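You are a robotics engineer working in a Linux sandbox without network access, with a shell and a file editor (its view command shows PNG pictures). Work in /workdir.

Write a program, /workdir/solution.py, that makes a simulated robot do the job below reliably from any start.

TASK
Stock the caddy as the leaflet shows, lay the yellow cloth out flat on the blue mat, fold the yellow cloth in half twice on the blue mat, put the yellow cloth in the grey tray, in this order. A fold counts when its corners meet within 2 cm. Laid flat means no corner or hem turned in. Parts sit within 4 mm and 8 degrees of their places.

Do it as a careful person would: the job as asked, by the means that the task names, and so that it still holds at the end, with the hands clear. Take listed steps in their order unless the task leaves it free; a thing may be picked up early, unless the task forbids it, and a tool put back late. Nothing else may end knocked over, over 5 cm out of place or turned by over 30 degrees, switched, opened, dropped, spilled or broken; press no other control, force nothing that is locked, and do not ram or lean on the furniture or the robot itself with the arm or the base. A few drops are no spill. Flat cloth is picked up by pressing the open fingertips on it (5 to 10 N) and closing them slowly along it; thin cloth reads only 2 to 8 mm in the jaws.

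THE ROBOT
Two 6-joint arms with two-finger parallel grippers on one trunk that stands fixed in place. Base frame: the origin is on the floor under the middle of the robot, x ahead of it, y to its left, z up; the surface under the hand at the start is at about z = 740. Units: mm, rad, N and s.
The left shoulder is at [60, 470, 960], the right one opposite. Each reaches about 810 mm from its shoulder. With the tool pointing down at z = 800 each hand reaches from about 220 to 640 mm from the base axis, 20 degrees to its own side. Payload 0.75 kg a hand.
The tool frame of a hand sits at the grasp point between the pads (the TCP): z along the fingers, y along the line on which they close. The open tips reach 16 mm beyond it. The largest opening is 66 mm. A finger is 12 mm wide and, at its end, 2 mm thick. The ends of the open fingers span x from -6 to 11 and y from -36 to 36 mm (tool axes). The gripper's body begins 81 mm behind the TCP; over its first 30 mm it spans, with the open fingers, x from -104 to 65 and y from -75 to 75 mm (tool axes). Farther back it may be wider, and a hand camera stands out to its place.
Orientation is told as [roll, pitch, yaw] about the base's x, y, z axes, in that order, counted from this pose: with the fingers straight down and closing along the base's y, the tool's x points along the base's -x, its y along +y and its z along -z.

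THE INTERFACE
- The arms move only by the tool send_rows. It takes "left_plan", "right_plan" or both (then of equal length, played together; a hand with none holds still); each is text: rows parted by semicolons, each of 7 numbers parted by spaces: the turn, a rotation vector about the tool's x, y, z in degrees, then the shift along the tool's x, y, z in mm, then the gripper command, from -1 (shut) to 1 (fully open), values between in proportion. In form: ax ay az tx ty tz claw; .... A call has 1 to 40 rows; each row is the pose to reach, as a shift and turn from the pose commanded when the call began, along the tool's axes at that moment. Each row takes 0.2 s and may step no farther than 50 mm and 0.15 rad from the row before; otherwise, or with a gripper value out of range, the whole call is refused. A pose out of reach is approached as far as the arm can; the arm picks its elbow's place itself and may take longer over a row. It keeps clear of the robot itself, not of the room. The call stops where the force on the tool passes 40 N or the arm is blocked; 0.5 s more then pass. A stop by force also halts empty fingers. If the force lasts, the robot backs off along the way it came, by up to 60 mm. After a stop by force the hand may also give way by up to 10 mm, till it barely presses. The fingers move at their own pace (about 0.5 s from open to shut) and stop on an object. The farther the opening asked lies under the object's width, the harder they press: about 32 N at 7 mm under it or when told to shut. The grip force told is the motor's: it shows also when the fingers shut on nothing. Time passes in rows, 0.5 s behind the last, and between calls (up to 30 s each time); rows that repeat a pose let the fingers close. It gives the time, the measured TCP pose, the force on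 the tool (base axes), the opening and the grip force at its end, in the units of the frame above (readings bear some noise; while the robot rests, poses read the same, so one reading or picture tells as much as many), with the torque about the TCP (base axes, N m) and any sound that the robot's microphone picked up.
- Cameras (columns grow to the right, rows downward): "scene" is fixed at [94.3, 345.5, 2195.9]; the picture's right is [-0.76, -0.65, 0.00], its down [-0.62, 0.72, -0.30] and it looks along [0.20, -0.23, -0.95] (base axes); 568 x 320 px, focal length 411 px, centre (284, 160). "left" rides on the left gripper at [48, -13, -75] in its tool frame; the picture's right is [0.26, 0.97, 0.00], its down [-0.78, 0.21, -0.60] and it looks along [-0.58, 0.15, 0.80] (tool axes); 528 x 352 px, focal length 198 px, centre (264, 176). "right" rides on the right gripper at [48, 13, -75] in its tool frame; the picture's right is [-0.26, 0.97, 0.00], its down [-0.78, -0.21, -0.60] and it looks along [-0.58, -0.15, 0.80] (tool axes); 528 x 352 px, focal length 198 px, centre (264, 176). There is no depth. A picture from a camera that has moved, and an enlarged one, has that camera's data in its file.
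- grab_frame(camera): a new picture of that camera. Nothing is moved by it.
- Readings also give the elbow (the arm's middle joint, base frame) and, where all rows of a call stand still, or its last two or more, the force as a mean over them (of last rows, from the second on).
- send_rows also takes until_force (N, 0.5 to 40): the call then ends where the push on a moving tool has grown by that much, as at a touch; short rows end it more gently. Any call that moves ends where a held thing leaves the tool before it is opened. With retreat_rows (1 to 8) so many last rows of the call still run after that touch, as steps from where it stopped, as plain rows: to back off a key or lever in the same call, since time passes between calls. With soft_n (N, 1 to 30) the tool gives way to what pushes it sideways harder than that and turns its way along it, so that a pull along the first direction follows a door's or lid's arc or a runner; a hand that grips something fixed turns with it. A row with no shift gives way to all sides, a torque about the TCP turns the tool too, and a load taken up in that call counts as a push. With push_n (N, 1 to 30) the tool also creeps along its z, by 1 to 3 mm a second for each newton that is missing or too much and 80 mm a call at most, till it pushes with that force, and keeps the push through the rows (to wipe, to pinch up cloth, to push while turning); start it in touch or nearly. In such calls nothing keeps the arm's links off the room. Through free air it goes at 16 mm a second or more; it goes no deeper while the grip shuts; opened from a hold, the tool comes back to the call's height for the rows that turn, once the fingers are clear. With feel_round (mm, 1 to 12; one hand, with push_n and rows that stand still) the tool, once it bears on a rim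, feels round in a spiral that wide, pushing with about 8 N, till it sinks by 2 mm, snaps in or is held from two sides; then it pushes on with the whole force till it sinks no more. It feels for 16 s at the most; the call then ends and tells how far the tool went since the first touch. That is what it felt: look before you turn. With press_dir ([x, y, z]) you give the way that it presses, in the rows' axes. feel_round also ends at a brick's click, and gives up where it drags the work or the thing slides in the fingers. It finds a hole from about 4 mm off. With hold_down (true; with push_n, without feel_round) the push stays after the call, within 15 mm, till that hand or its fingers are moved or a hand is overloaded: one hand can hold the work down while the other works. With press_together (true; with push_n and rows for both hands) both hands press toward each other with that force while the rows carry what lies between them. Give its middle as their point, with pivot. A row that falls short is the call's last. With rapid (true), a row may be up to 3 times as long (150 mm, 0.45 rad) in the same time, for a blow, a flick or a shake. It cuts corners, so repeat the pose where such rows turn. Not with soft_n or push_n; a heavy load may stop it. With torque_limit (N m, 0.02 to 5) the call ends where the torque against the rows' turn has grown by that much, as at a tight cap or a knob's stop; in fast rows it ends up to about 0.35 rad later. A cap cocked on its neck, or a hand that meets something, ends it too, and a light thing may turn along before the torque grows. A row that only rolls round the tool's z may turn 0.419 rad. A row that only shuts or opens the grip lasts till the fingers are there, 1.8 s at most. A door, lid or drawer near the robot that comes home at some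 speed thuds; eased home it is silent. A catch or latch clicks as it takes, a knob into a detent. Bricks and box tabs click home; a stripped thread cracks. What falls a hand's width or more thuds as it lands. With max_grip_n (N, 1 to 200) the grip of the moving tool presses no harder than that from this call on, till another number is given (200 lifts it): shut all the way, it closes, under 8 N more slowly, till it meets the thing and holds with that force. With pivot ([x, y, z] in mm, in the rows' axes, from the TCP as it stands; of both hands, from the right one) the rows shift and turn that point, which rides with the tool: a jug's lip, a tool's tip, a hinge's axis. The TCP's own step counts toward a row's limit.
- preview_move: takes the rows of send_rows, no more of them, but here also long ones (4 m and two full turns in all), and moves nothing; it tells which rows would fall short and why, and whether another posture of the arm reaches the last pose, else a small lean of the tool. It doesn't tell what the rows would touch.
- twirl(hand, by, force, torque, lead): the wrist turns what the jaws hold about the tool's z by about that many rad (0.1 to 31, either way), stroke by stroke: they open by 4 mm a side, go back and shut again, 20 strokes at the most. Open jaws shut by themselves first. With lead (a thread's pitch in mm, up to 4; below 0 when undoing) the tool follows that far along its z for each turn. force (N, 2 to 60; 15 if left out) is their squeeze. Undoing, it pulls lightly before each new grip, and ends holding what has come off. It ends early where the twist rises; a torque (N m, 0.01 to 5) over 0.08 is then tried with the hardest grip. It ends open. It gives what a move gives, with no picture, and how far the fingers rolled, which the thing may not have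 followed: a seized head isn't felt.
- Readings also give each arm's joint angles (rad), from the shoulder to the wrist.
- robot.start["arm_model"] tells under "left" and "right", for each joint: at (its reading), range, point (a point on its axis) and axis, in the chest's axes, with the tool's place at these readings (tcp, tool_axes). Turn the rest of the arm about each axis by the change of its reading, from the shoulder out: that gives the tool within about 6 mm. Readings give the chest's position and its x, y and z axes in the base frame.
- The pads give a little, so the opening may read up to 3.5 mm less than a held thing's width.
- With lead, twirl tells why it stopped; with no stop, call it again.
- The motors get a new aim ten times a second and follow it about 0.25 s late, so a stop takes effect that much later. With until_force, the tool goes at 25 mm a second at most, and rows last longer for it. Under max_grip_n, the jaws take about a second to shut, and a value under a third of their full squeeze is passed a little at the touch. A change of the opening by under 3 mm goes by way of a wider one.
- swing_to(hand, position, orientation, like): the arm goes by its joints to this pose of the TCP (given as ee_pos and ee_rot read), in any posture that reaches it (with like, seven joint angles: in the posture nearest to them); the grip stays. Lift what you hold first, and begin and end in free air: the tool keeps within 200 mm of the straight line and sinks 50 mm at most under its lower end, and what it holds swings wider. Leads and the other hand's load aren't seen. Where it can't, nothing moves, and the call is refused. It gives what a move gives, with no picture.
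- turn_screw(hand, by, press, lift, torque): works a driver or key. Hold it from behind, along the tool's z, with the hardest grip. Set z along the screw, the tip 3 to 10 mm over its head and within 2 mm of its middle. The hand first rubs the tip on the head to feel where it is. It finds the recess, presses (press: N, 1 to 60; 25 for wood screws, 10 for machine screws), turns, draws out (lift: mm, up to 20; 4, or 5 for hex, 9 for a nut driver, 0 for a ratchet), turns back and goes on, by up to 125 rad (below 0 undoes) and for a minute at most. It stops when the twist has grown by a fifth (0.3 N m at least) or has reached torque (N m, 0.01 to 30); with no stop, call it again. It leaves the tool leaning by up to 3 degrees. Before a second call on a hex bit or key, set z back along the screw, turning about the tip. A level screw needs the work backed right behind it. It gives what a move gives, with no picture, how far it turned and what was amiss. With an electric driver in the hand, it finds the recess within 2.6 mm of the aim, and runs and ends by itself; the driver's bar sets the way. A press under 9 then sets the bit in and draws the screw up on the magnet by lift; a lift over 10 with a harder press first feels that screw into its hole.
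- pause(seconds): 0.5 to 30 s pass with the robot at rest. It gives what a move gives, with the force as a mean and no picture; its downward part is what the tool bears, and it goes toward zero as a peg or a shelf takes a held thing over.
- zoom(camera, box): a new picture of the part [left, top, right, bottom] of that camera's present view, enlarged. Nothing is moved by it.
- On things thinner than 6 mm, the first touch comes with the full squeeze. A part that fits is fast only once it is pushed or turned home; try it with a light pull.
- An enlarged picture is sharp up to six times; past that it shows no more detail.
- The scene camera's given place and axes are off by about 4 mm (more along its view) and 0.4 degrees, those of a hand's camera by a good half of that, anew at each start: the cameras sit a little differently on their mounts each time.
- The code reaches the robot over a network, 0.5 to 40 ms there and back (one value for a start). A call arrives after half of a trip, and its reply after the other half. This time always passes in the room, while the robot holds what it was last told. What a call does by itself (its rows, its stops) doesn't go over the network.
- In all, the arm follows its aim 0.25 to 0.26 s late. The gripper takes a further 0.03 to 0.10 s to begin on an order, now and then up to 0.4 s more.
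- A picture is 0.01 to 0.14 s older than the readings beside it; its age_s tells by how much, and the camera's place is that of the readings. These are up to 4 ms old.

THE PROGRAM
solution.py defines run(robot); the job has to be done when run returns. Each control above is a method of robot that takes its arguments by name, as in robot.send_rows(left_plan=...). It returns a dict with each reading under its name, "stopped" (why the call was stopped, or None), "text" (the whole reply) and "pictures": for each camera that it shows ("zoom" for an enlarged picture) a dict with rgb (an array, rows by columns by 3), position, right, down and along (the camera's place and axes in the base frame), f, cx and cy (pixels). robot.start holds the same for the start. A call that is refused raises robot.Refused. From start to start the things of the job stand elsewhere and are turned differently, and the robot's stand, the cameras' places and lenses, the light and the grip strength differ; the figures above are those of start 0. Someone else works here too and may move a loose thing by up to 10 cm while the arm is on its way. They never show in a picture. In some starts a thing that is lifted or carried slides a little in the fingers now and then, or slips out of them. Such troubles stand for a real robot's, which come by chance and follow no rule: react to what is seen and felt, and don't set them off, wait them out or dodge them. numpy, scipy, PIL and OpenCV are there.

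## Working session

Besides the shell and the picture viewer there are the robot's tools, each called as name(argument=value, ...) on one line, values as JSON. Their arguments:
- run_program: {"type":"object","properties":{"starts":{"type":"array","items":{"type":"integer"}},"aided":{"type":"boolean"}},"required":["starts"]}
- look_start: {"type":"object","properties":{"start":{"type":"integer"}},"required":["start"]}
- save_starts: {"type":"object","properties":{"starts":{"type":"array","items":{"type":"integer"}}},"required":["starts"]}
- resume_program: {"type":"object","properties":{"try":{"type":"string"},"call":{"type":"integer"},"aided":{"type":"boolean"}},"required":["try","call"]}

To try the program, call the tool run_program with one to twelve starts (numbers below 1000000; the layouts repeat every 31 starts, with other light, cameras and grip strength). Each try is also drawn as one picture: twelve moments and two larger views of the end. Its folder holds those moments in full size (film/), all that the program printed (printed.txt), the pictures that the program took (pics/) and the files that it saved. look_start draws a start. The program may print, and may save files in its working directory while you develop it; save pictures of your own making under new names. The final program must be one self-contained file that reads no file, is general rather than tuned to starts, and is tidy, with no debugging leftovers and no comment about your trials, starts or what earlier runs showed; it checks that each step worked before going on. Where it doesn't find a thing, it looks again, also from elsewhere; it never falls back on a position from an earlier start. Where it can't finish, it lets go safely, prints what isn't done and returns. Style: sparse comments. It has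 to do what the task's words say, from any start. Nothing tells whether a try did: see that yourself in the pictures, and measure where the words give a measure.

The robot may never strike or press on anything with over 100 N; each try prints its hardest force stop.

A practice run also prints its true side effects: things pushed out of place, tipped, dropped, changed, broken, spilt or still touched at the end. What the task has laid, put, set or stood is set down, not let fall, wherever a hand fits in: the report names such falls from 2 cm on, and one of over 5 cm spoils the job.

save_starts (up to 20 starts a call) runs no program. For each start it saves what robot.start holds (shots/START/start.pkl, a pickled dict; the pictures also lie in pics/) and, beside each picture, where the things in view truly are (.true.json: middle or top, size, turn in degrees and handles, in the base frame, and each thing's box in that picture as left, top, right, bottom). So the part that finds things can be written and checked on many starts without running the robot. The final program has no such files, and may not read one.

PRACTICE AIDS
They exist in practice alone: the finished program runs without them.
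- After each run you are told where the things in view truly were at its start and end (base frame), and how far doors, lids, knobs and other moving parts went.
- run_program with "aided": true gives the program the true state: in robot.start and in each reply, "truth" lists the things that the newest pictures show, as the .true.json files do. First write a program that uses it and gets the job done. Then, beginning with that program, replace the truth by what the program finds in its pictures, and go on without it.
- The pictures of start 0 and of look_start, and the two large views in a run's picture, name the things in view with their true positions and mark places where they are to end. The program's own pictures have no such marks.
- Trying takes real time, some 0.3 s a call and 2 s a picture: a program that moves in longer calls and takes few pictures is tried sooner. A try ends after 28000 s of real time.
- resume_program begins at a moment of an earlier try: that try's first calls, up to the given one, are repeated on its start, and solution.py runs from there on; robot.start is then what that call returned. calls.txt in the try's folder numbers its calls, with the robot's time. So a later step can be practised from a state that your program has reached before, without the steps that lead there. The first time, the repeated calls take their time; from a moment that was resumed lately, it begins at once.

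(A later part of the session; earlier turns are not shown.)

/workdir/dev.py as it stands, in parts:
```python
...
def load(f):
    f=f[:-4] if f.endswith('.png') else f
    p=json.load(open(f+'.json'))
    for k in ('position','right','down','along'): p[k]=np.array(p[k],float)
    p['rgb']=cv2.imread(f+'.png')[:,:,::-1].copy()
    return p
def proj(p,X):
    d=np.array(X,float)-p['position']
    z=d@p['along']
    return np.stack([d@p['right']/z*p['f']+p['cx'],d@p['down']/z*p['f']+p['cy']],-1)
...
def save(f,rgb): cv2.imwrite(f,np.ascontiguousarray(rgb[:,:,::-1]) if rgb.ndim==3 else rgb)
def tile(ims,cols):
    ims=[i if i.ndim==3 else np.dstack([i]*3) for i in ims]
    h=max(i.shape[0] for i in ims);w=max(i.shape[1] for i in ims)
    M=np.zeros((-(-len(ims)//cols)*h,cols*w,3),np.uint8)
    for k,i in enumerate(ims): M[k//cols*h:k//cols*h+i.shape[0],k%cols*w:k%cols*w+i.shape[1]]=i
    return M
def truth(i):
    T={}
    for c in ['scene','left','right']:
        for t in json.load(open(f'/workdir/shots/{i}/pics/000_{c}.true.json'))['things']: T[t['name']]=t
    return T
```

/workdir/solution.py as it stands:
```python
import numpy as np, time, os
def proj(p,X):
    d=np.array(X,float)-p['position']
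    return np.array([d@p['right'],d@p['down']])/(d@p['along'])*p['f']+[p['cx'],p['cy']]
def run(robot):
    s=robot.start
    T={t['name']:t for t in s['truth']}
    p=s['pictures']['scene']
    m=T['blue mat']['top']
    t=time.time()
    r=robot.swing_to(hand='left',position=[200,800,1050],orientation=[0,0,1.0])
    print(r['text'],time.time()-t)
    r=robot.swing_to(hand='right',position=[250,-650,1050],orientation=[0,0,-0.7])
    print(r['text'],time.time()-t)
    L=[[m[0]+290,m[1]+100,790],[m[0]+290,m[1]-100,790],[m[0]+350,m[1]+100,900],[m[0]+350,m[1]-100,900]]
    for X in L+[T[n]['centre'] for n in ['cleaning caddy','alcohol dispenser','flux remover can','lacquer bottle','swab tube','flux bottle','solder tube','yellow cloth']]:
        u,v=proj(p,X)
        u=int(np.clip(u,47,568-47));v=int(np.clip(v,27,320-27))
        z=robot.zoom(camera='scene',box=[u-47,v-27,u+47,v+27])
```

View /workdir/v/a.png

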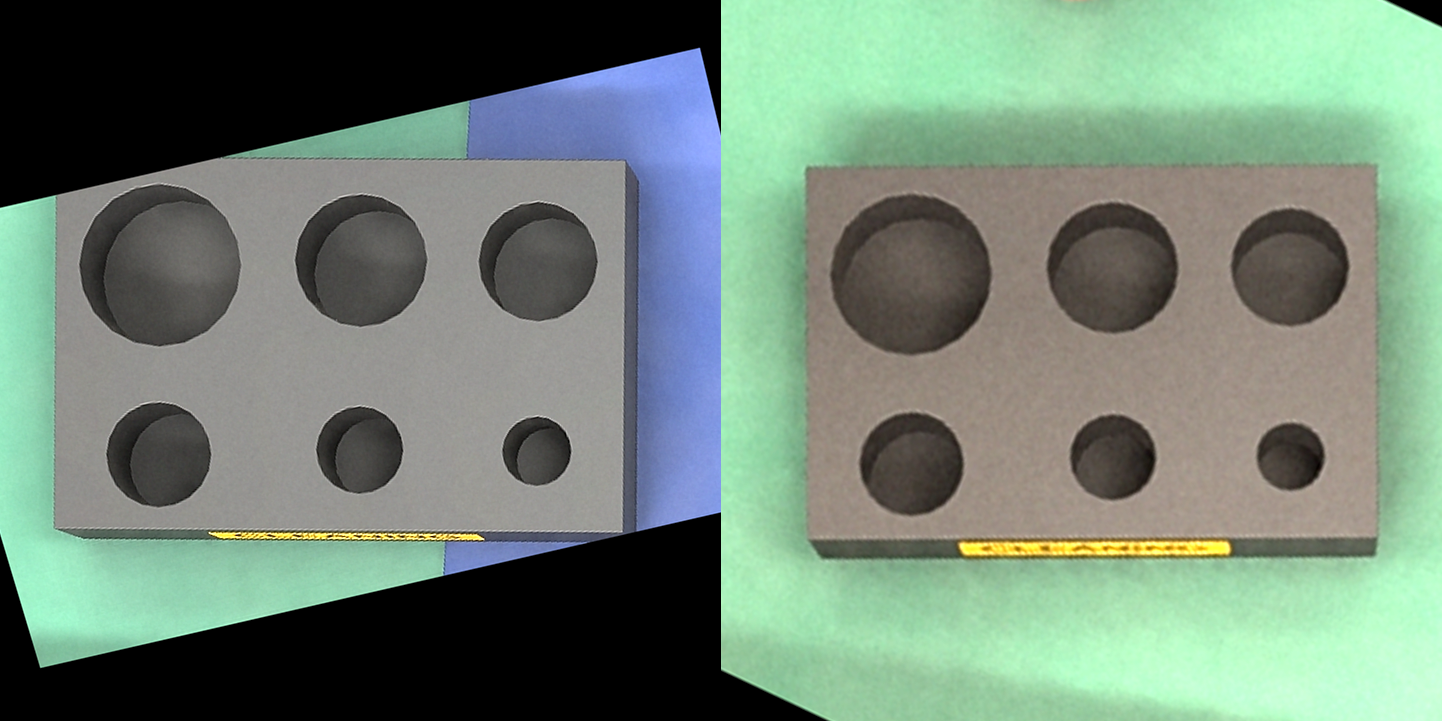

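```bash
cd /workdir; mkdir -p src; cat > src/core0.py <<'E'
import numpy as np, cv2
from scipy.spatial.transform import Rotation as Rot
R0 = np.diag([-1., 1., -1.])
def rot(v): return Rot.from_rotvec(v).as_matrix()
def rotvec(R): return Rot.from_matrix(R).as_rotvec()
def pose(p, R):
    T = np.eye(4); T[:3, :3] = R; T[:3, 3] = p; return T
def inv(T): return pose(-T[:3, :3].T @ T[:3, 3], T[:3, :3].T)
SH = {'left': np.array([60., 470., 960.]), 'right': np.array([60., -470., 960.])}
def tool(side, p, spin=0., lean=0.):
    d = np.array(p, float) - SH[side]; b = np.arctan2(d[1], d[0])
    return pose(p, rot([0, 0, b]) @ rot([0, -lean, 0]) @ rot([0, 0, spin]) @ R0)
class Bot:
    def __init__(s, robot):
        s.r = robot; s.last = robot.start
        s.cmd = {h: s.meas(h) for h in SH}; s.grip = {h: 1. for h in SH}
    def meas(s, h): return pose(s.last[h + '_ee_pos'], Rot.from_euler('xyz', s.last[h + '_ee_rot']).as_matrix() @ R0)
    def swing(s, h, T):
        s.last = s.r.swing_to(hand=h, position=T[:3, 3].tolist(), orientation=Rot.from_matrix(T[:3, :3] @ R0).as_euler('xyz').tolist())
        s.cmd[h] = T.copy()
    def go(s, h, T, step=30, hold=0, grip=None, **kw):
        D = inv(s.cmd[h]) @ T; v = rotvec(D[:3, :3]); t = D[:3, 3]
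        if grip is not None: s.grip[h] = grip
        n = int(max(np.linalg.norm(t) / step, np.linalg.norm(v) / .12)) + 1
        rows = [' '.join('%.3f' % a for a in [*np.degrees(v) * min(1, k / n), *t * min(1, k / n), s.grip[h]]) for k in range(1, n + 1 + hold)]
        s.last = s.r.send_rows(**{h + '_plan': ';'.join(rows)}, **kw); s.cmd[h] = T.copy()
        return s.last
E
cat > src/logger.py <<'E'
import pickle as _pk, time as _tm, traceback as _tb
LOG = []
NOTES = []
def note(*a):
    NOTES.append('[%d] ' % len(LOG) + ' '.join(np.array2string(x, precision=2, suppress_small=True, max_line_width=200).replace('\n', '') if isinstance(x, np.ndarray) else '%.2f' % x if isinstance(x, float) else str(x) for x in a))
def keep(**k):
    LOG[-1].setdefault('extra', {}).update(k)
class Logged:
    def __init__(s, r):
        s._r = r; s.start = r.start; s.Refused = r.Refused
    def __getattr__(s, n):
        def f(**k):
            t = _tm.time()
            try:
                a = getattr(s._r, n)(**k)
            except s.Refused as e:
                LOG.append(dict(call=n, args=k, reply={'refused': str(e)}, real=0)); raise
            LOG.append(dict(call=n, args=k, reply={x: y for x, y in a.items() if x != 'pictures'}, real=_tm.time() - t))
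            return a
        return f
def logged(main):
    def run(robot):
        t = _tm.time()
        try:
            main(Logged(robot))
        except Exception:
            print(_tb.format_exc()[-900:])
        note('real', _tm.time() - t, 'cpu', _tm.process_time())
        _pk.dump(LOG, open('log.pkl', 'wb')); open('notes.txt', 'w').write('\n'.join(NOTES) + '\n')
    return run
E
cat > src/exp1.py <<'E'
@logged
def run(robot):
    b=Bot(robot); T={t['name']:t for t in robot.start['truth']}
    rng=np.random.default_rng(1)
    m=np.array(T['blue mat']['top']); c=np.array(T['cleaning caddy']['centre'])
    b.swing('right',tool('right',[250,-650,1050]))
    b.swing('left',tool('left',[c[0],c[1],1000]))
    for h in ('left','right'):
        for i in range(26 if h=='left' else 14):
            w=rng.uniform(0,1)
            p=(c*w+m*(1-w) if h=='left' else m)+rng.uniform(-70,70,3); p[2]=rng.uniform(910,1030)
            r=np.linalg.norm((p-SH[h])[:2])
            lean=max(rng.uniform(-.3,.4),np.arcsin(np.clip((r-570)/200,-1,.7)))
            if r>700: p[:2]=SH[h][:2]+(p-SH[h])[:2]*700/r
            b.go(h,tool(h,p,rng.uniform(-1.5,1.5),lean),hold=2)
            keep(cmd=b.cmd[h],hand=h)
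            robot.grab_frame(camera=h)
        if h=='left':
            b.swing('left',tool('left',[330,720,1050]))
            b.swing('right',tool('right',[m[0],m[1]-100,1000]))
E
cat src/core0.py src/logger.py src/exp1.py > solution.py
```

```text
(no output)
```

run_program(starts=[17,7,19], aided=true)

```text
start 17: the program ran to its end; ended at 126 s after 84 calls; force stops 0; side effects: none; picture: runs/004_start17/film.png
truly, at the start (base frame, mm): cleaning caddy middle [357.0, 138.0, 758.0], turned -87.0 degrees; alcohol dispenser middle [517.0, 249.0, 789.0], turned 45.0 degrees; flux remover can middle [506.0, 17.0, 804.0], turned -148.0 degrees; lacquer bottle middle [538.0, 156.0, 786.0], turned 132.0 degrees; swab tube middle [593.0, 377.0, 792.0], turned -51.0 degrees; flux bottle middle [653.0, 171.0, 790.0], turned 33.0 degrees; solder tube middle [446.0, 397.0, 780.0], turned -171.0 degrees; yellow cloth middle [620.0, -470.0, 755.0], its own corners [[562.0, -480.0, 741.0], [601.0, -548.0, 754.0], [741.0, -442.0, 741.0], [598.0, -423.0, 741.0]], 26% lying open; blue mat top [425.0, -90.0, 742.0], turned -90.0 degrees; clean tray top [358.0, -425.0, 744.0], turned -90.0 degrees
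truly, at the end (base frame, mm): cleaning caddy middle [357.0, 138.0, 758.0], turned -87.0 degrees; alcohol dispenser middle [517.0, 249.0, 789.0], turned 45.0 degrees; flux remover can middle [506.0, 17.0, 804.0], turned -148.0 degrees; lacquer bottle middle [538.0, 156.0, 786.0], turned 132.0 degrees; swab tube middle [593.0, 377.0, 792.0], turned -51.0 degrees; flux bottle middle [653.0, 171.0, 790.0], turned 33.0 degrees; solder tube middle [446.0, 397.0, 780.0], turned -171.0 degrees; yellow cloth middle [620.0, -470.0, 755.0], its own corners [[562.0, -480.0, 741.0], [601.0, -548.0, 754.0], [741.0, -442.0, 741.0], [598.0, -423.0, 741.0]], 26% lying open; blue mat top [425.0, -90.0, 742.0], turned -90.0 degrees; clean tray top [358.0, -425.0, 744.0], turned -90.0 degrees; grey tray middle [358.0, -425.0, 750.0], turned -90.0 degrees

start 7: the program ran to its end; ended at 127 s after 84 calls; force stops 0; side effects: none; picture: runs/004_start7/film.png
truly, at the start (base frame, mm): cleaning caddy middle [359.0, 316.0, 757.0], turned -87.0 degrees; alcohol dispenser middle [547.0, 471.0, 789.0], turned -64.0 degrees; flux remover can middle [554.0, 378.0, 802.0], turned -152.0 degrees; lacquer bottle middle [420.0, 73.0, 788.0], turned 95.0 degrees; swab tube middle [459.0, 458.0, 792.0], turned 124.0 degrees; flux bottle middle [657.0, 245.0, 790.0], turned -150.0 degrees; solder tube middle [531.0, 150.0, 782.0], turned 100.0 degrees; yellow cloth middle [631.0, -414.0, 756.0], its own corners [[585.0, -442.0, 741.0], [670.0, -465.0, 741.0], [722.0, -345.0, 741.0], [572.0, -383.0, 743.0]], 27% lying open; blue mat top [475.0, -40.0, 742.0], turned -90.0 degrees; clean tray top [408.0, -375.0, 744.0], turned -90.0 degrees; grey tray middle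 [408.0, -375.0, 750.0], turned -90.0 degrees
truly, at the end (base frame, mm): cleaning caddy middle [359.0, 316.0, 757.0], turned -87.0 degrees; alcohol dispenser middle [547.0, 471.0, 789.0], turned -64.0 degrees; flux remover can middle [554.0, 378.0, 802.0], turned -152.0 degrees; lacquer bottle middle [420.0, 73.0, 788.0], turned 95.0 degrees; swab tube middle [459.0, 458.0, 792.0], turned 124.0 degrees; flux bottle middle [657.0, 245.0, 790.0], turned -150.0 degrees; solder tube middle [531.0, 150.0, 782.0], turned 100.0 degrees; yellow cloth middle [631.0, -414.0, 756.0], its own corners [[585.0, -442.0, 741.0], [670.0, -465.0, 741.0], [722.0, -345.0, 741.0], [572.0, -383.0, 743.0]], 27% lying open; blue mat top [475.0, -40.0, 742.0], turned -90.0 degrees; clean tray top [408.0, -375.0, 744.0], turned -90.0 degrees; grey tray middle [408.0, -375.0, 750.0], turned -90.0 degrees

start 19: the program ran to its end; ended at 129 s after 84 calls; force stops 0; side effects: none; picture: runs/004_start19/film.png
truly, at the start (base frame, mm): cleaning caddy middle [357.0, 193.0, 758.0], turned -90.0 degrees; alcohol dispenser middle [500.0, 233.0, 789.0], turned 21.0 degrees; flux remover can middle [635.0, 296.0, 802.0], turned -80.0 degrees; lacquer bottle middle [515.0, 157.0, 786.0], turned -180.0 degrees; swab tube middle [470.0, 350.0, 792.0], turned -146.0 degrees; flux bottle middle [602.0, 183.0, 790.0], turned -152.0 degrees; solder tube middle [331.0, 401.0, 780.0], turned 126.0 degrees; yellow cloth middle [579.0, -457.0, 755.0], its own corners [[561.0, -506.0, 741.0], [599.0, -540.0, 755.0], [650.0, -356.0, 741.0], [531.0, -438.0, 741.0]], 26% lying open; blue mat top [425.0, -90.0, 742.0], turned -90.0 degrees; clean tray top [358.0, -425.0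, 744.0], turned -90.0 degrees; grey tray middle [358.0, -425.0, 750.0], turned -90.0 degrees
truly, at the end (base frame, mm): cleaning caddy middle [357.0, 193.0, 758.0], turned -90.0 degrees; alcohol dispenser middle [500.0, 233.0, 789.0], turned 21.0 degrees; flux remover can middle [635.0, 296.0, 802.0], turned -80.0 degrees; lacquer bottle middle [515.0, 157.0, 786.0], turned -180.0 degrees; swab tube middle [470.0, 350.0, 792.0], turned -146.0 degrees; flux bottle middle [602.0, 183.0, 790.0], turned -152.0 degrees; solder tube middle [331.0, 401.0, 780.0], turned 126.0 degrees; yellow cloth middle [579.0, -457.0, 755.0], its own corners [[561.0, -506.0, 741.0], [599.0, -540.0, 755.0], [650.0, -356.0, 741.0], [531.0, -438.0, 741.0]], 26% lying open; blue mat top [425.0, -90.0, 742.0], turned -90.0 degrees; clean tray top [358.0, -425.0, 744.0], turned -90.0 degrees; grey tray middle [358.0, -425.0, 750.0], turned -90.0 degrees; leaflet middle [763.0, 3.0, 873.0], turned -95.0 degrees
```

```bash
cd /workdir; ls runs/004_start17; cat runs/004_start17/notes.txt; python3 -c "
from dev import *
ims=[]
T=truth(17);m=np.array(T['blue mat']['top'])
t=np.linspace(-195,195,40)
P=np.vstack([np.c_[t,t*0+s,t*0] for s in(-195,195)]+[np.c_[t*0+s,t,t*0] for s in(-195,195)])+m
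for f in sorted(glob.glob('runs/004_start17/pics/*.png'))[3::5][:9]:
    p=load(f);im=p['rgb'].copy()
    for u in proj(p,P): 
        if abs(u).max()<2000: cv2.circle(im,(int(u[0]),int(u[1])),1,(255,0,0),-1)
    ims.append(im)
save('v/a.png',tile(ims[:6],3))
"
```

```text
calls.txt
film
film.png
log.pkl
notes.txt
pics
printed.txt
solution.py
[84] real 93.02 cpu 0.70
```

View /workdir/v/a.png

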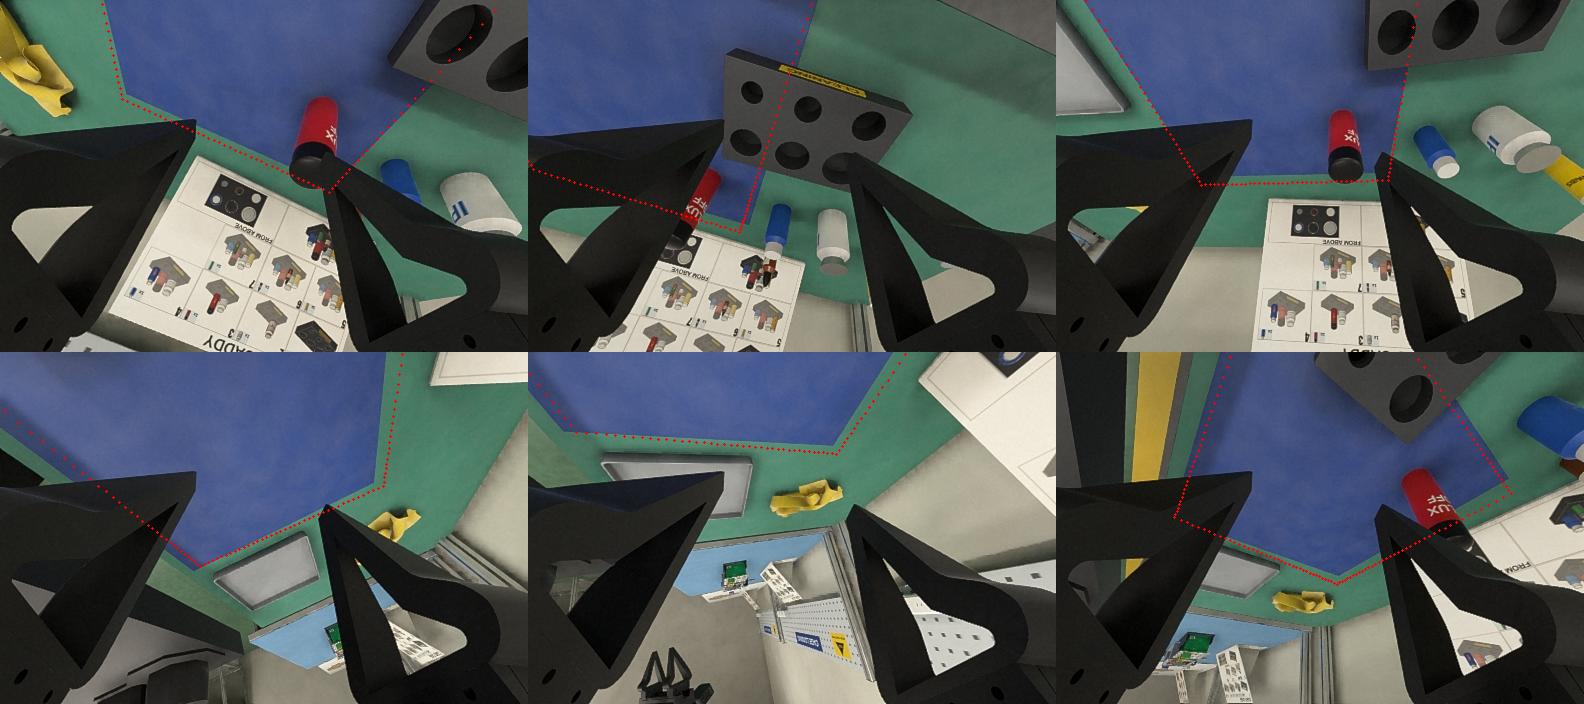

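```bash
cd /workdir; python3 -c "
from dev import *
for i in range(20):
    T=truth(i);m=np.array(T['blue mat']['top'])
    s=''
    for c in ('scene','left','right'):
        p=load(f'shots/{i}/pics/000_{c}');im=cv2.blur(p['rgb'],(3,3)).astype(float)+1
        r,g,b=im.transpose(2,0,1)
        gr=(g>1.3*r)&(g>1.02*b)&(b>r);bl=(b>1.4*g)&(b>1.4*r)&(b>40);y=(r>2*b)&(g>1.8*b)&(r>80)
        s+=' | '+' '.join(str(np.median(im[k],0).astype(int)) if k.sum()>100 else '-' for k in (gr,bl,y))
    print(i,s)
" | head -14
cat > an1.py <<'E'
from dev import *
import sys
exec(open('src/core0.py').read())
from scipy.optimize import least_squares
HOLES=np.array([[-60,27,26.8],[7,28,21.8],[66,28,19.7],[-60,-36,17.3],[7,-35,14.3],[66,-35,11.3]])
def cam(p): return pose(p['position'],np.array([p['right'],p['down'],p['along']]).T)
def prj(C,p,X):
    d=(X-C[:3,3])@C[:3,:3]
    return d[:,:2]/np.maximum(d[:,2:],1)*p['f']+[p['cx'],p['cy']]
def sample(im,uv): return cv2.remap(im,(uv[...,0]-.5).astype(np.float32),(uv[...,1]-.5).astype(np.float32),cv2.INTER_LINEAR,borderMode=cv2.BORDER_CONSTANT,borderValue=0)
def search(p,C,X,tan,out,w,kind):
    uv=prj(C,p,X);t=prj(C,p,X+tan)-uv;o=prj(C,p,X+out)-uv
    n=np.c_[t[:,1],-t[:,0]];n/=np.linalg.norm(n,axis=1)[:,None]+1e-9;n*=np.sign((n*o).sum(1))[:,None]
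    s=np.arange(-w-3,w+3.01,.5)
    S=sample(p['f32'],np.clip(uv,-100,1000)[:,None]+n[:,None]*s[None,:,None])
    a,b=S[:,:-10]+1,S[:,10:]+1
    green=lambda c:(c[...,1]>1.25*c[...,0])&(c[...,1]>c[...,2])&(c[...,1]>35)
    blue=lambda c:(c[...,2]>1.3*c[...,1])&(c[...,2]>35)
    grey=lambda c:(c.max(-1)<1.35*c.min(-1))&(c.mean(-1)>35)&(c.mean(-1)<130)
    if kind=='mat': ok=blue(a)&green(b);F=S[...,1]-S[...,2]
    elif kind=='hole': ok=grey(a)&(b.mean(-1)<.85*a.mean(-1))&(b.mean(-1)>3);F=-S.mean(-1)
    else: ok=grey(a)&(green(b)|blue(b));F=np.maximum(S[...,1],S[...,2])
    G=np.maximum(F[:,6:-4]-F[:,4:-6],0)
    k=np.argmax(G*ok,1);i=np.arange(len(X));good=(G*ok)[i,k]>3
    kk=np.clip(k[:,None]+np.arange(-2,3),0,G.shape[1]-1);g=G[i[:,None],kk]
    d=(g*s[5:-5][kk]).sum(1)/(g.sum(1)+1e-9)
    return X[good],(uv+n*d[:,None])[good],n[good]
def square(hx,hy,n):
    t=np.linspace(-.97,.97,n);o=np.ones(n);z=0*t
    X=np.vstack([np.c_[t*hx,o*hy*s,z] for s in(-1,1)]+[np.c_[o*hx*s,t*hy,z] for s in(-1,1)])
    O=np.vstack([np.c_[z,o*s,z] for s in(-1,1)]+[np.c_[o*s,z,z] for s in(-1,1)])
    return X,np.cross(O,[0,0,1]),O
def holes():
    a=np.linspace(0,2*np.pi,24,endpoint=False);O=np.c_[np.cos(a),np.sin(a),0*a]
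    X=np.vstack([O*r+[x,y,0] for x,y,r in HOLES]);O=np.tile(O,(6,1))
    return X,np.cross(O,[0,0,1]),O
def D(x): return pose(x[3:],rot(x[:3]))
if __name__=='__main__':
  out=[]
  for st in (17,7,19):
    run=f'runs/004_start{st}';L=pickle.load(open(run+'/log.pkl','rb'));T=truth(st)
    m=np.array(T['blue mat']['top']);c=T['cleaning caddy'];Rc=rot([0,0,np.radians(c['yaw'])]);pc=np.array(c['centre'])+[0,0,17]
    prev={}
    for k,l in enumerate(L):
        if 'extra' not in l:
            if l['call']=='swing_to': prev[l['args']['hand']]=l['reply'][l['args']['hand']+'_joint angles']
            continue
        h=l['extra']['hand'];p=load(f'{run}/pics/{k+2:03d}_{h}');p['f32']=cv2.GaussianBlur(p['rgb'].astype(np.float32),(0,0),.7)
        C0=cam(p);x=np.zeros(6)
        for w in (22,10,5,2.5):
            C=C0@D(x);X,t,o=square(195,195,60)
            E=[search(p,C,X+m,t,o,w,'mat')]
            X,t,o=square(95,62,20);E.append(search(p,C,X@Rc.T+pc,t@Rc.T,o@Rc.T,w,'rim'))
            X,t,o=holes();E.append(search(p,C,X@Rc.T+pc,t@Rc.T,o@Rc.T,min(w,12),'hole'))
            X,U,N=[np.vstack(e) for e in zip(*E)]
            f=lambda x:np.r_[((prj(C0@D(x),p,X)-U)*N).sum(1),x[:3]/.1,x[3:]/15]
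            r=least_squares(f,x,loss='cauchy',f_scale=w/5,x_scale=[.01]*3+[3]*3);x=r.x
        e=r.fun[:-6];g=abs(e)<1.2
        cov=np.linalg.inv(r.jac.T@r.jac)
        q=np.array(l['reply'][h+'_joint angles']);b=-q[0] if h=='left' else q[0];Rb=rot([0,0,b])
        if st!=7 and k%4==0: print(st,h[0],k,g.sum(),len(g),'%.2f'%e[g].std(),np.degrees(Rb.T@C0[:3,:3]@x[:3]).round(1),(Rb.T@C0[:3,:3]@x[3:]).round(1),'%.1f'%np.sqrt(np.diag(cov))[3:].max(),q[[0,1,3,5,6]].round(2))
        out.append(dict(st=st,h=h,q=q,qprev=np.array(prev[h]),C0=C0,X=X[g],U=U[g],N=N[g],iscad=(np.arange(len(X))>=len(E[0][0]))[g],reply=l['reply'],cmd=l['extra']['cmd'],x=x,rms=e[g].std()));prev[h]=q
  pickle.dump(out,open('cal1.pkl','wb'))
E
python3 an1.py
```

```text
0  | [59 95 84] [ 51  64 110] [146 121  43] | [ 90 148 136] [ 74 100 174] [232 214 111] | [ 84 136 120] [ 81 100 162] [208 181  71]
1  | [107 160 131] [ 92 109 164] [237 199  77] | [104 161 132] - [251 213  84] | [ 91 145 120] [ 78  97 151] [218 188  72]
2  | [ 81 127 109] [ 71  90 142] [190 169  65] | [ 73 117 102] [ 61  80 131] [168 148  71] | [ 80 126 107] [ 66  81 125] [169 140  51]
3  | [ 89 131 102] [ 82  93 138] [198 160  54] | [ 84 127 104] - [201 170  69] | [ 88 134 106] [ 78  93 140] [202 167  59]
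4  | [ 76 118  96] [ 69  83 129] [183 152  49] | [ 97 137 109] [ 48  75 122] [246 193  76] | [ 84 130 103] [ 76  88 134] [185 154  55]
5  | [ 78 118  92] [ 70  82 122] [169 140  46] | [ 71 104  84] [ 63  76 117] [170 142  56] | [ 73 104  80] [ 65  74 109] [161 127  39]
6  | [ 72 114  92] [ 61  77 123] [194 161  35] | [ 67 120 102] - - | [ 69 115  97] [ 65  83 137] [152 134  44]
7  | [129 198 158] [117 140 207] [254 239  82] | [101 143 112] - [240 191  71] | [100 152 122] [ 88 106 159] [209 177  62]
8  | [ 66 103  84] [ 57  71 117] [196 164  25] | [ 68 108  93] [ 56  71 120] [179 151  65] | [ 69 109  93] [ 63  78 129] [161 137  50]
9  | [ 87 132 106] [ 77  90 139] [200 160  49] | [ 88 153 138] [ 30  59 109] [234 221 100] | [116 186 156] [ 98 123 189] [255 224  84]
10  | [ 78 123 104] [ 66  82 135] [185 152  52] | [ 82 127 107] - [213 176  72] | [ 69 109  94] [ 65  79 131] [163 139  50]
11  | [100 154 125] [ 89 106 159] [233 194  70] | [ 97 149 118] - [255 221  96] | [ 99 149 122] [ 84  99 149] [220 181  67]
12  | [ 72 108  86] [ 65  75 115] [177 142  36] | [ 76 116  95] - [190 154  60] | [ 81 121  99] [ 67  81 127] [175 146  52]
13  | [ 69 113  93] [ 54  76 124] [171 154  35] | [ 85 124 100] [ 68  82 128] [171 141  32] | [ 70 106  81] [ 66  76 116] [159 129  42]Traceback (most recent call last):
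  File "/workdir/an1.py", line 48, in <module>
    h=l['extra']['hand'];p=load(f'{run}/pics/{k+2:03d}_{h}');p['f32']=cv2.GaussianBlur(p['rgb'].astype(np.float32),(0,0),.7)
                           ~~~~^^^^^^^^^^^^^^^^^^^^^^^^^^^^^
  File "/workdir/dev.py", line 4, in load
    p=json.load(open(f+'.json'))
                ~~~~^^^^^^^^^^^
FileNotFoundError: [Errno 2] No such file or directory: 'runs/004_start17/pics/004_left.json'
```

```bash
cd /workdir; ls runs/004_start17/pics | grep png | tr '\n' ' '; head -8 runs/004_start17/calls.txt; df -h . | tail -1
```

```text
000_left.png 000_right.png 000_scene.png 005_left.png 007_left.png 010_left.png 012_left.png 015_left.png 017_left.png 020_left.png 022_left.png 025_left.png 027_left.png 029_left.png 032_left.png 034_left.png 037_left.png 039_left.png 042_left.png 044_left.png 047_left.png 049_left.png 052_left.png 054_left.png 057_left.png 059_left.png 062_left.png 064_left.png 067_left.png 072_right.png 074_right.png 076_right.png 079_right.png 081_right.png 083_right.png 086_right.png 088_right.png 091_right.png 093_right.png 095_right.png 098_right.png 100_right.png 102_right.png 1 2.7 s swing_to
2 5.0 s swing_to
3 7.8 s send_rows
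4 7.8 s grab_frame
5 9.2 s send_rows
6 9.2 s grab_frame
7 10.6 s send_rows
8 10.6 s grab_frame
/dev/vda        252G  1.5G   80G   2% /
```

```bash
cd /workdir; cat >> dev.py <<'E'
def runlog(run):
    L=pickle.load(open(run+'/log.pkl','rb'))
    fs=sorted([f for f in glob.glob(run+'/pics/*.png') if not os.path.basename(f).startswith('000_')],key=lambda f:int(os.path.basename(f).split('_')[0]))
    ps=[l for l in L if l['call'] in('zoom','grab_frame') and 'refused' not in l['reply']]
    for l,f in zip(ps[::-1],fs[::-1]): l['file']=f
    if len(ps)!=len(fs): print('pic count',len(ps),len(fs))
    return L
E
sed -i "s#L=pickle.load(open(run+'/log.pkl','rb'))#L=runlog(run)#; s#load(f'{run}/pics/{k+2:03d}_{h}')#load(L[k+1]['file'])#" an1.py; python3 an1.py
```

```text
17 l 4 105 107 0.23 [ 3.1 -1.7  1.1] [  1.  -13.2  -3.3] 4.1 [1.   1.02 0.26 1.56 0.87]
17 l 8 171 178 0.36 [ 3.2 -1.8  0.3] [ 0.  -6.1 -1.1] 1.9 [ 0.9   0.73  0.74  1.63 -0.67]
17 l 12 75 106 0.38 [ 2.2 -1.  -1.6] [ 6.2 -0.7 -1.3] 4.2 [0.97 0.23 1.81 0.99 1.06]
17 l 16 225 249 0.28 [ 3.9 -1.9  0.2] [-0.9 -8.2  0.5] 1.8 [ 0.78  0.54  1.    1.79 -1.25]
17 l 20 127 147 0.37 [ 3.  -2.7 -0.8] [ -8.4 -11.2  -2.5] 1.6 [0.87 0.58 1.04 1.3  1.38]
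17 l 24 159 167 0.33 [ 3.  -1.8 -1.3] [ 1.5 -6.4 -0.6] 0.7 [ 0.72  0.23  1.75  0.95 -0.79]
17 l 28 87 87 0.14 [ 1.3 -1.8 -0.9] [-0.1  0.2  0. ] 14.8 [1.04 0.89 0.64 1.06 0.47]
17 l 32 112 112 0.13 [ 3.  -1.6  0.2] [ 3.5 -8.6  2.4] 2.2 [ 0.98  0.88  0.64  1.33 -1.22]
17 l 36 155 165 0.32 [ 3.6 -1.9 -0.3] [-1.6 -8.6 -2.8] 1.4 [ 0.87  0.67  0.98  1.5  -0.34]
17 l 40 131 135 0.26 [ 3.4 -2.3 -0.4] [-4.8 -7.  -4.9] 1.6 [0.78 0.34 1.31 1.34 0.07]
17 l 44 98 119 0.47 [ 3.3 -2.6 -0.6] [-8.5 -9.3 -3.9] 3.4 [0.94 0.8  0.74 1.73 1.09]
17 l 48 71 81 0.35 [ 3.5 -2.1 -1.4] [-4.9 -9.5 -5. ] 4.6 [0.78 0.35 1.54 1.3  1.38]
17 l 52 163 165 0.27 [ 3.1 -1.9 -1. ] [ 0.1 -7.2 -3.3] 0.9 [ 1.04  0.47  1.38  1.1  -0.11]
17 r 56 108 177 0.45 [-5.9 -8.3  0.5] [-45.7  36.6  19.3] 5.5 [ 0.64  0.9   0.26  2.11 -1.01]
17 r 60 184 256 0.33 [-1.6 -3.7  1.5] [-15.1   9.9   8.4] 2.1 [ 0.55  0.6   0.97  1.71 -1.74]
17 r 64 89 89 0.16 [-0.3 -1.7  1.1] [-4.8  5.9  1.6] 5.0 [0.63 0.79 0.61 1.74 0.63]
17 r 68 72 72 0.18 [-0.3 -1.   0.9] [ 1.5  3.  -2.4] 15.6 [0.59 0.78 0.96 1.6  0.91]
17 r 72 102 102 0.19 [-0.5 -1.8  1.6] [-4.3  6.8  1.8] 3.4 [0.7  0.27 1.78 0.99 0.67]
17 r 76 69 69 0.16 [-0.  -0.9  0.9] [ 1.8  2.6 -1.7] 14.7 [0.57 0.75 1.02 1.63 0.84]
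17 r 80 75 75 0.16 [-0.4 -1.6  1.3] [-4.3  5.3  1.4] 3.5 [0.64 0.78 0.89 1.34 0.47]
19 l 4 105 106 0.20 [-0.2  1.3 -3.6] [-5.1  5.6 -0.8] 3.6 [0.98 1.01 0.25 1.68 0.87]
19 l 8 168 172 0.29 [-1.   1.4 -3.4] [0.6 6.2 0.3] 1.7 [ 0.88  0.66  0.85  1.59 -0.67]
19 l 12 79 102 0.43 [-2.8  0.6 -3. ] [-2.6 18.1  3. ] 3.1 [0.89 0.11 1.96 0.95 1.05]
19 l 16 226 253 0.32 [-1.6  1.  -3.1] [-0.2  1.9 -1.3] 1.8 [ 0.71  0.42  1.2   1.71 -1.25]
19 l 20 125 145 0.40 [-0.8  0.4 -3.8] [-10.1   7.   -0. ] 1.8 [0.82 0.47 1.23 1.22 1.38]
19 l 24 171 173 0.25 [-0.2  1.5 -2.6] [3.  3.7 0.5] 0.8 [ 0.63  0.14  1.89  0.9  -0.8 ]
19 l 28 104 104 0.17 [ 1.3  1.6 -2.3] [ 0.9  1.1 -3.3] 12.4 [1.04 0.86 0.66 1.1  0.45]
19 l 32 122 122 0.16 [-0.2  1.5 -3.2] [ 1.2  3.7 -1.2] 1.9 [ 0.96  0.87  0.65  1.41 -1.23]
19 l 36 171 177 0.27 [-1.   1.2 -3.1] [-0.2  4.7  0.2] 1.0 [ 0.84  0.58  1.14  1.43 -0.35]
19 l 40 153 154 0.25 [-0.6  0.9 -3.2] [-2.2  6.2 -1.8] 1.6 [0.72 0.23 1.47 1.28 0.06]
19 l 44 113 131 0.46 [-2.   0.4 -4.1] [-10.7   8.3   1.6] 2.4 [0.89 0.63 1.05 1.59 1.08]
19 l 48 80 88 0.26 [-0.6  1.3 -3. ] [-1.8  1.1  0.4] 3.5 [0.7  0.23 1.71 1.24 1.37]
19 l 52 163 163 0.26 [-0.3  1.4 -2.9] [-0.9  6.1  0.1] 1.0 [ 1.02  0.38  1.51  1.05 -0.12]
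19 r 56 156 179 0.22 [ 0.9  0.1 -2. ] [-4.3 -1.4  0.2] 2.1 [ 0.64  0.89  0.32  2.08 -1.02]
19 r 60 195 243 0.22 [ 1.1  0.1 -2.3] [-5.6 -2.2 -1. ] 2.4 [ 0.56  0.59  0.99  1.69 -1.68]
19 r 64 101 101 0.16 [ 1.   0.5 -2.1] [ 1.3 -0.2  1.1] 4.4 [0.63 0.79 0.61 1.72 0.69]
19 r 68 78 78 0.07 [ 0.6 -0.  -2. ] [-1.  -0.4  0.2] 14.5 [0.6  0.78 0.98 1.57 1.02]
19 r 72 108 108 0.15 [ 1.1  0.4 -2.7] [2.4 0.9 0.8] 2.3 [0.74 0.3  1.76 0.96 0.84]
19 r 76 73 73 0.09 [ 0.5  0.  -2. ] [-1.1 -0.2 -0.2] 14.6 [0.58 0.74 1.03 1.6  0.94]
19 r 80 82 82 0.13 [ 1.3  0.4 -2.3] [1.8 0.9 1. ] 4.4 [0.64 0.79 0.89 1.32 0.59]
```

```bash
cd /workdir; cat > an2.py <<'E'
from an1 import *
np.set_printoptions(precision=2,suppress=True,linewidth=200)
O=pickle.load(open('cal1.pkl','rb'))
def Tr(x,y,z): return pose([x,y,z],np.eye(3))
def Rr(v): return pose([0,0,0],rot(v))
TOOL=pose([0,0,0],np.array([[0,0,1],[0,1,0],[-1,0,0.]]))
def q6(h,q):
    s=-1 if h=='left' else 1
    return np.array([s*q[0],q[1],q[3],s*q[4],q[5],s*q[6]])
def fk(h,q):
    return Tr(*SH[h])@Rr([0,0,q[0]])@Rr([0,q[1],0])@Tr(59.55,0,300)@Rr([0,q[2]-np.pi/2,0])@Rr([q[3],0,0])@Tr(300,0,0)@Rr([0,q[4],0])@Rr([q[5],0,0])@Tr(199.8,0,0)@TOOL
def meas(o):
    r=o['reply'];h=o['h']
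    return pose(r[h+'_ee_pos'],Rot.from_euler('xyz',r[h+'_ee_rot']).as_matrix()@R0)
def vec(T): return np.r_[np.degrees(rotvec(T[:3,:3])),T[:3,3]]
def ikn(h,T,q): return least_squares(lambda q:vec(inv(fk(h,q))@T)*[3,3,3,1,1,1],q).x
P=dict(f=198,cx=264,cy=176)
if __name__=='__main__':
  e=np.array([vec(inv(fk(o['h'],q6(o['h'],o['q'])))@meas(o)) for o in O]);print('fk',e.mean(0),e.std(0))
  for st in (17,7,19):
   for h in ('left','right'):
    S=[o for o in O if o['st']==st and o['h']==h and abs(o['x'][3:]).max()<14.5]
    H=[inv(meas(o))@o['C0'] for o in S];e=np.array([vec(inv(H[0])@x) for x in H]);H=H[0]@D(np.r_[np.radians(e.mean(0)[:3]),e.mean(0)[3:]])
    if st==17: print(h,'H',np.array2string(H[:3],precision=4),e.std(0))
    Q=[ikn(h,o['C0']@inv(H),q6(h,o['q'])) for o in S];dirs=[np.sign(q6(h,o['q'])-q6(h,o['qprev'])) for o in S]
    pc=np.array(truth(st)['cleaning caddy']['centre'])
    for mode in (0,1,2):
      sig=np.r_[[.04]*6,[.005]*3,[2.5]*3,[.01]*3,[1]*3,[.01 if mode>0 else 1e-6]*6,[.01 if mode>1 else 1e-6]*3,[5 if mode>1 else 1e-4]*3,[.01 if mode>1 else 1e-6]*3]
      def f(y):
        x=y*sig;r=[]
        for o,q,d in zip(S,Q,dirs):
            a=q[1]+q[2]-np.pi/2;g3=np.cos(a+q[4]);g2=np.cos(a)+.25*g3;g1=np.sin(q[1]+.2)+.6*g2
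            C=D(x[24:30])@fk(h,q+x[:6]+d*x[18:24]+np.array([0,g1*x[30],g2*x[31],0,g3*x[32],0]))@H@D(x[6:12])
            X=o['X'].copy();k=o['iscad'];X[k]=(X[k]-pc)@rot(x[12:15]).T+pc+x[15:18]
            r.append(((prj(C,P,X)-o['U'])*o['N']).sum(1))
        return np.r_[np.concatenate(r),y*.5]
      r=least_squares(f,np.zeros(len(sig)),loss='soft_l1',f_scale=.5);x=r.x*sig
      print(st,h,mode,'med %.3f'%np.median(abs(r.fun)),'off',np.degrees(x[:6]),'cam',np.degrees(x[6:9]),x[9:12],'cad',x[15:18])
      if mode>0: print('      back',np.degrees(x[18:24]),*(('base',np.degrees(x[24:27]),x[27:30],'g',np.degrees(x[30:])) if mode>1 else ()))
E
python3 an2.py
```

```text
fk [ 0.   -0.05 -0.02 -0.05 -0.   -0.04] [0.07 0.06 0.08 0.3  0.33 0.36]
left H [[  0.2552  -0.7762  -0.5767  47.6263]
 [  0.9669   0.2051   0.1517 -12.274 ]
 [  0.0006  -0.5962   0.8029 -74.659 ]] [0.05 0.06 0.04 0.22 0.28 0.23]
17 left 0 med 0.309 off [-1.6  -0.02 -0.34  3.33 -1.02 -1.37] cam [-0.03  0.09  0.03] [ 1.17 -2.65  0.71] cad [ 2.5  -0.59  1.4 ]
17 left 1 med 0.296 off [-1.58 -0.02 -0.33  3.31 -1.02 -1.33] cam [-0.04  0.09  0.03] [ 1.18 -2.53  0.67] cad [ 2.58 -0.54  1.51]
      back [ 0.01  0.01  0.01  0.01  0.01 -0.07]
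17 left 2 med 0.137 off [-1.6  -0.27 -0.65  3.57 -1.34 -1.23] cam [0.04 0.09 0.02] [ 1.4  -1.36 -0.08] cad [ 0.7  -1.38  0.76]
      back [ 0.    0.    0.01  0.    0.01 -0.01] base [0.17 0.29 0.47] [-7.68 -0.36 -2.32] g [ 0.    0.34 -0.09]
right H [[ -0.2574  -0.776   -0.5759  47.1847]
 [  0.9663  -0.2063  -0.1539  12.6528]
 [  0.0006  -0.5961   0.8029 -74.904 ]] [0.03 0.04 0.03 0.31 0.12 0.17]
17 right 0 med 0.274 off [ 0.51  0.14 -0.58 -0.4  -0.61 -0.65] cam [-0.01  0.15  0.11] [-1.05 -2.67 -3.16] cad [2.87 0.35 0.8 ]
17 right 1 med 0.268 off [ 0.5  -0.16 -0.14 -0.36 -0.9  -0.68] cam [0.12 0.06 0.03] [-0.29 -2.4  -2.57] cad [2.7  0.11 0.8 ]
      back [ 0.03  0.07  0.04  0.01  0.06 -0.02]
17 right 2 med 0.140 off [ 0.98 -0.45  0.01 -0.71 -1.01 -1.04] cam [0.41 0.17 0.12] [-1.79  3.04 -4.53] cad [ 0.76 -0.   -0.07]
      back [-0.01  0.02 -0.   -0.04 -0.   -0.04] base [-0.37  0.27 -0.69] [-8.24 -4.2  -8.94] g [ 0.06 -0.89 -0.16]
7 left 0 med 0.156 off [-0.51  0.01  0.05  1.51 -0.22 -2.61] cam [-0.28  0.1   0.04] [-0.68  0.04 -2.21] cad [ 0.56 -0.07 -0.12]
7 left 1 med 0.134 off [-0.53  0.04  0.03  1.54 -0.21 -2.63] cam [-0.3   0.07  0.03] [-0.51 -0.03 -2.31] cad [ 0.52 -0.1  -0.13]
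      back [-0.01 -0.01  0.01  0.01  0.   -0.02]
7 left 2 med 0.104 off [-0.33  0.01  0.13  1.55 -0.12 -2.63] cam [-0.37  0.02 -0.02] [ 0.13 -1.01 -1.69] cad [-0.08 -0.4   0.13]
      back [ 0.01 -0.    0.01  0.    0.   -0.02] base [ 0.01 -0.15 -0.16] [ 1.05 -1.45  0.46] g [0.01 0.02 0.05]
7 right 0 med 0.328 off [-0.06 -0.77  1.31 -0.59  0.19 -0.83] cam [ 0.14  0.01 -0.03] [ 2.1  -0.94 -1.17] cad [-0.68 -5.96 -2.91]
7 right 1 med 0.359 off [ 0.08 -0.99  1.37 -0.76  0.27 -0.62] cam [ 0.42 -0.06 -0.08] [ 2.94 -0.2   0.38] cad [ 0.12 -3.54 -2.9 ]
      back [-0.03 -0.07  0.05 -0.05  0.03 -0.06]
7 right 2 med 0.361 off [-0.35 -4.42  1.6  -1.06  2.56 -0.31] cam [0.61 0.81 0.38] [-4.92  3.   -2.48] cad [ 2.21 -1.41 -0.83]
      back [ 0.03 -0.01 -0.08 -0.02 -0.16 -0.02] base [-0.13  0.06  0.83] [  6.67   7.2  -30.09] g [-0.38  1.92 -0.2 ]
19 left 0 med 0.191 off [ 0.54  0.47 -0.7  -1.01  1.59  3.6 ] cam [ 0.1  -0.06 -0.01] [-0.05  1.14  0.79] cad [-0.66 -1.3   0.34]
19 left 1 med 0.190 off [ 0.55  0.47 -0.72 -1.02  1.6   3.61] cam [ 0.1  -0.06 -0.01] [-0.07  1.07  0.81] cad [-0.63 -1.3   0.31]
      back [ 0.   -0.01 -0.01 -0.   -0.    0.02]
19 left 2 med 0.123 off [ 0.77  0.04 -0.27 -1.13  1.92  3.48] cam [ 0.09 -0.04  0.01] [-0.26  0.26  1.89] cad [-0.39 -1.06  0.31]
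      back [ 0.01  0.01  0.01 -0.01 -0.01 -0.02] base [-0.13 -0.33 -0.43] [ 4.81 -1.4  -1.89] g [ 0.15 -0.24  0.14]
19 right 0 med 0.151 off [-0.31 -0.22 -0.06  0.99  0.55  1.91] cam [-0.16 -0.03 -0.01] [ 0.92 -2.12  1.58] cad [ 2.17 -5.39  3.07]
19 right 1 med 0.148 off [-0.32 -0.24 -0.03  1.    0.54  1.9 ] cam [-0.16 -0.05 -0.02] [ 1.1 -2.2  1.6] cad [ 2.16 -5.15  3.04]
      back [ 0.01  0.01  0.01 -0.01  0.01 -0.02]
19 right 2 med 0.067 off [-0.09 -0.56  0.02  0.87  0.58  1.99] cam [-0.18 -0.09 -0.05] [ 1.45 -1.43  0.54] cad [ 2.58 -4.56  3.44]
      back [ 0.01  0.    0.   -0.   -0.    0.  ] base [ 0.17  0.3  -0.19] [-2.13  2.93  0.06] g [ 0.08  0.07 -0.16]
```

```bash
cd /workdir; cat > an3.py <<'E'
from an2 import *
np.set_printoptions(precision=1,suppress=True,linewidth=200)
for st in (17,7,19):
  for h in ('left','right'):
    S=[o for o in O if o['st']==st and o['h']==h]
    Q=np.array([ikn(h,meas(o),q6(h,o['q'])) for o in S]);C=np.array([ikn(h,o['cmd'],q) for o,q in zip(S,Q)])
    d=np.array([np.sign(q6(h,o['q'])-q6(h,o['qprev'])) for o in S])
    ok=Q[:,2]>.45;Q,C,d=Q[ok],C[ok],d[ok]
    E=(C-Q)*1000
    a=Q[:,1]+Q[:,2]-np.pi/2;g3=np.cos(a+Q[:,4]);g2=np.cos(a);g1=np.sin(Q[:,1]+.2)
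    s=''
    for j,F in enumerate([[],[g1,g2,g3],[g2,g3],[],[g3],[]]):
        A=np.array([np.ones(len(Q)),d[:,j]]+F).T;x=np.linalg.lstsq(A,E[:,j],rcond=None)[0];s+=f'{x} {(A@x-E[:,j]).std():.1f} | '
    print(st,h,s)
    if st==7 and h=='left': print(np.c_[E,d,g1*10,g2*10,g3*10])
E
python3 an3.py
```

```text
17 left [1.8 2. ] 5.1 | [ 367.2   17.1   62.1 -417.    -3.2] 28.7 | [-68.4  15.8  19.5 -41.8] 58.3 | [-4.9 -9.5] 10.0 | [20.  20.3 60.8] 25.6 | [39.   7.2] 30.5 | 
17 right [136.6   0.9] 18.5 | [-66.3  18.3  51.9  73.1  58.9] 49.3 | [-389.5   43.7  259.3   -7.6] 118.2 | [-87.8 -29.8] 39.7 | [45.2 28.4 68.1] 121.0 | [237.6  13.6] 355.8 | 
7 left [-0.3  1.2] 2.7 | [ 71.   16.2  14.1 -83.1  11.5] 16.2 | [ 161.1   16.2 -206.8  -47.4] 33.8 | [-0.8 -3.1] 2.9 | [18.7 10.4 38. ] 20.6 | [12.7  0.9] 10.9 | 
[[  -1.5   -3.8  -17.7   -2.8   -0.7   -0.2   -1.     1.    -1.     0.     1.    -1.     8.8    9.9   -0.3]
 [  -1.3  -39.9    0.8    2.7   -9.1    1.2   -1.    -1.     1.     0.    -1.     1.     9.1   10.     0.4]
 [   2.1  -37.6    5.     0.7   -4.9    3.3    1.    -1.     1.     1.    -1.     1.     6.7   10.     0.4]
 [   5.2  -14.5    0.1   -0.6   -4.7   -0.2    1.    -1.     1.     1.    -1.    -1.     0.6    8.6    1.3]
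 [  -2.8   -5.3  -17.6    2.5    6.5   -0.9   -1.     1.    -1.     0.     1.     1.     2.4    9.4    2.1]
 [  -1.1   -1.9  -16.9    0.6    0.3   -2.2    1.     1.    -1.     0.     1.     1.     4.1    9.9   -1.8]
 [   3.7   -1.8  -10.    -1.9   -0.5   -0.9    1.     1.    -1.     0.    -1.    -1.     5.5    9.6   -3. ]
 [  -1.4  -30.9   -2.8    4.    -2.7   -6.8   -1.    -1.     1.    -1.    -1.    -1.     4.5    9.7    2.3]
 [  -0.8  -13.2  -35.8   -0.8   31.7   24.7    1.    -1.     1.     1.    -1.     1.     2.1    8.8    2.2]
 [   1.8   -5.5  -43.4    4.2   28.5   17.8   -1.    -1.    -1.    -1.     1.    -1.     1.5    9.1   -1. ]
 [  -0.9    1.6  -41.    -7.2   23.7   19.8   -1.     1.    -1.     1.     1.     1.     9.     9.9    3.4]
 [  -0.2  -10.7  -51.2   -2.1   33.7   20.     1.    -1.     1.    -1.     1.    -1.     6.9   10.     1.1]
 [  -5.6   41.7 -110.6    4.    58.8   18.2   -1.     1.    -1.    -1.     1.     1.     8.7   10.     0.2]
 [  -1.3   51.4 -157.1   -1.    82.9   13.4    1.     1.    -1.     1.     1.    -1.     8.9    9.9    0. ]
 [   1.2  -10.2  -42.3    2.5   25.8   21.5    1.    -1.     1.    -1.    -1.     1.     6.1    9.7   -0.1]
 [  -2.5   32.   -88.7   -4.7   42.6   15.4   -1.     1.    -1.     1.     1.    -1.     8.8   10.     2.2]
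 [  -0.5    1.6  -55.5    1.4   37.2   20.5    1.    -1.     1.    -1.    -1.     1.     2.7    9.8    1.7]
 [  -4.7   29.2  -90.4   -6.2   45.7   19.8   -1.     1.    -1.     1.     1.     1.     8.9    9.9    4.4]
 [  -0.   -11.4  -33.8    0.8   24.8   21.1    1.    -1.     1.    -1.     1.    -1.     5.4    9.7   -1.1]
 [  -4.    28.5  -91.5  -10.7   48.6   24.1   -1.     1.    -1.     1.    -1.     1.     8.7   10.     4.8]
 [   2.6   -8.3  -38.8    1.4   36.1   18.3    1.    -1.     1.    -1.     1.    -1.     2.5    9.1   -0.3]
 [   6.7  -24.    -6.7   -7.5    5.9   32.3   -1.    -1.     1.     1.    -1.    -1.     4.     9.3    2. ]]
7 right [51.8 -7.2] 36.6 | [ -71.6   25.3 -149.2  348.6 -208.5] 107.4 | [-2833.6    54.9  2521.5   420.1] 225.7 | [-21.6 -83.6] 94.6 | [  50.5  -35.7 -520.6] 140.7 | [-439.9    5.6] 486.4 | 
19 left [1.3 1.3] 5.8 | [ 1.9 10.2  4.7 -2.8 15.6] 22.3 | [ 187.2    5.  -242.1  -38.1] 44.3 | [-4.  -7.9] 8.4 | [24.8  5.1 36. ] 26.5 | [31.5  5.3] 23.9 | 
19 right [122.6   1.2] 22.1 | [-146.3   25.7   31.5  161.1   -4.8] 45.4 | [-422.3   44.4  298.7  112.5] 113.3 | [-64.  -17.8] 44.5 | [65.  33.1 26.6] 121.3 | [126.9   5.3] 386.8 | 
```

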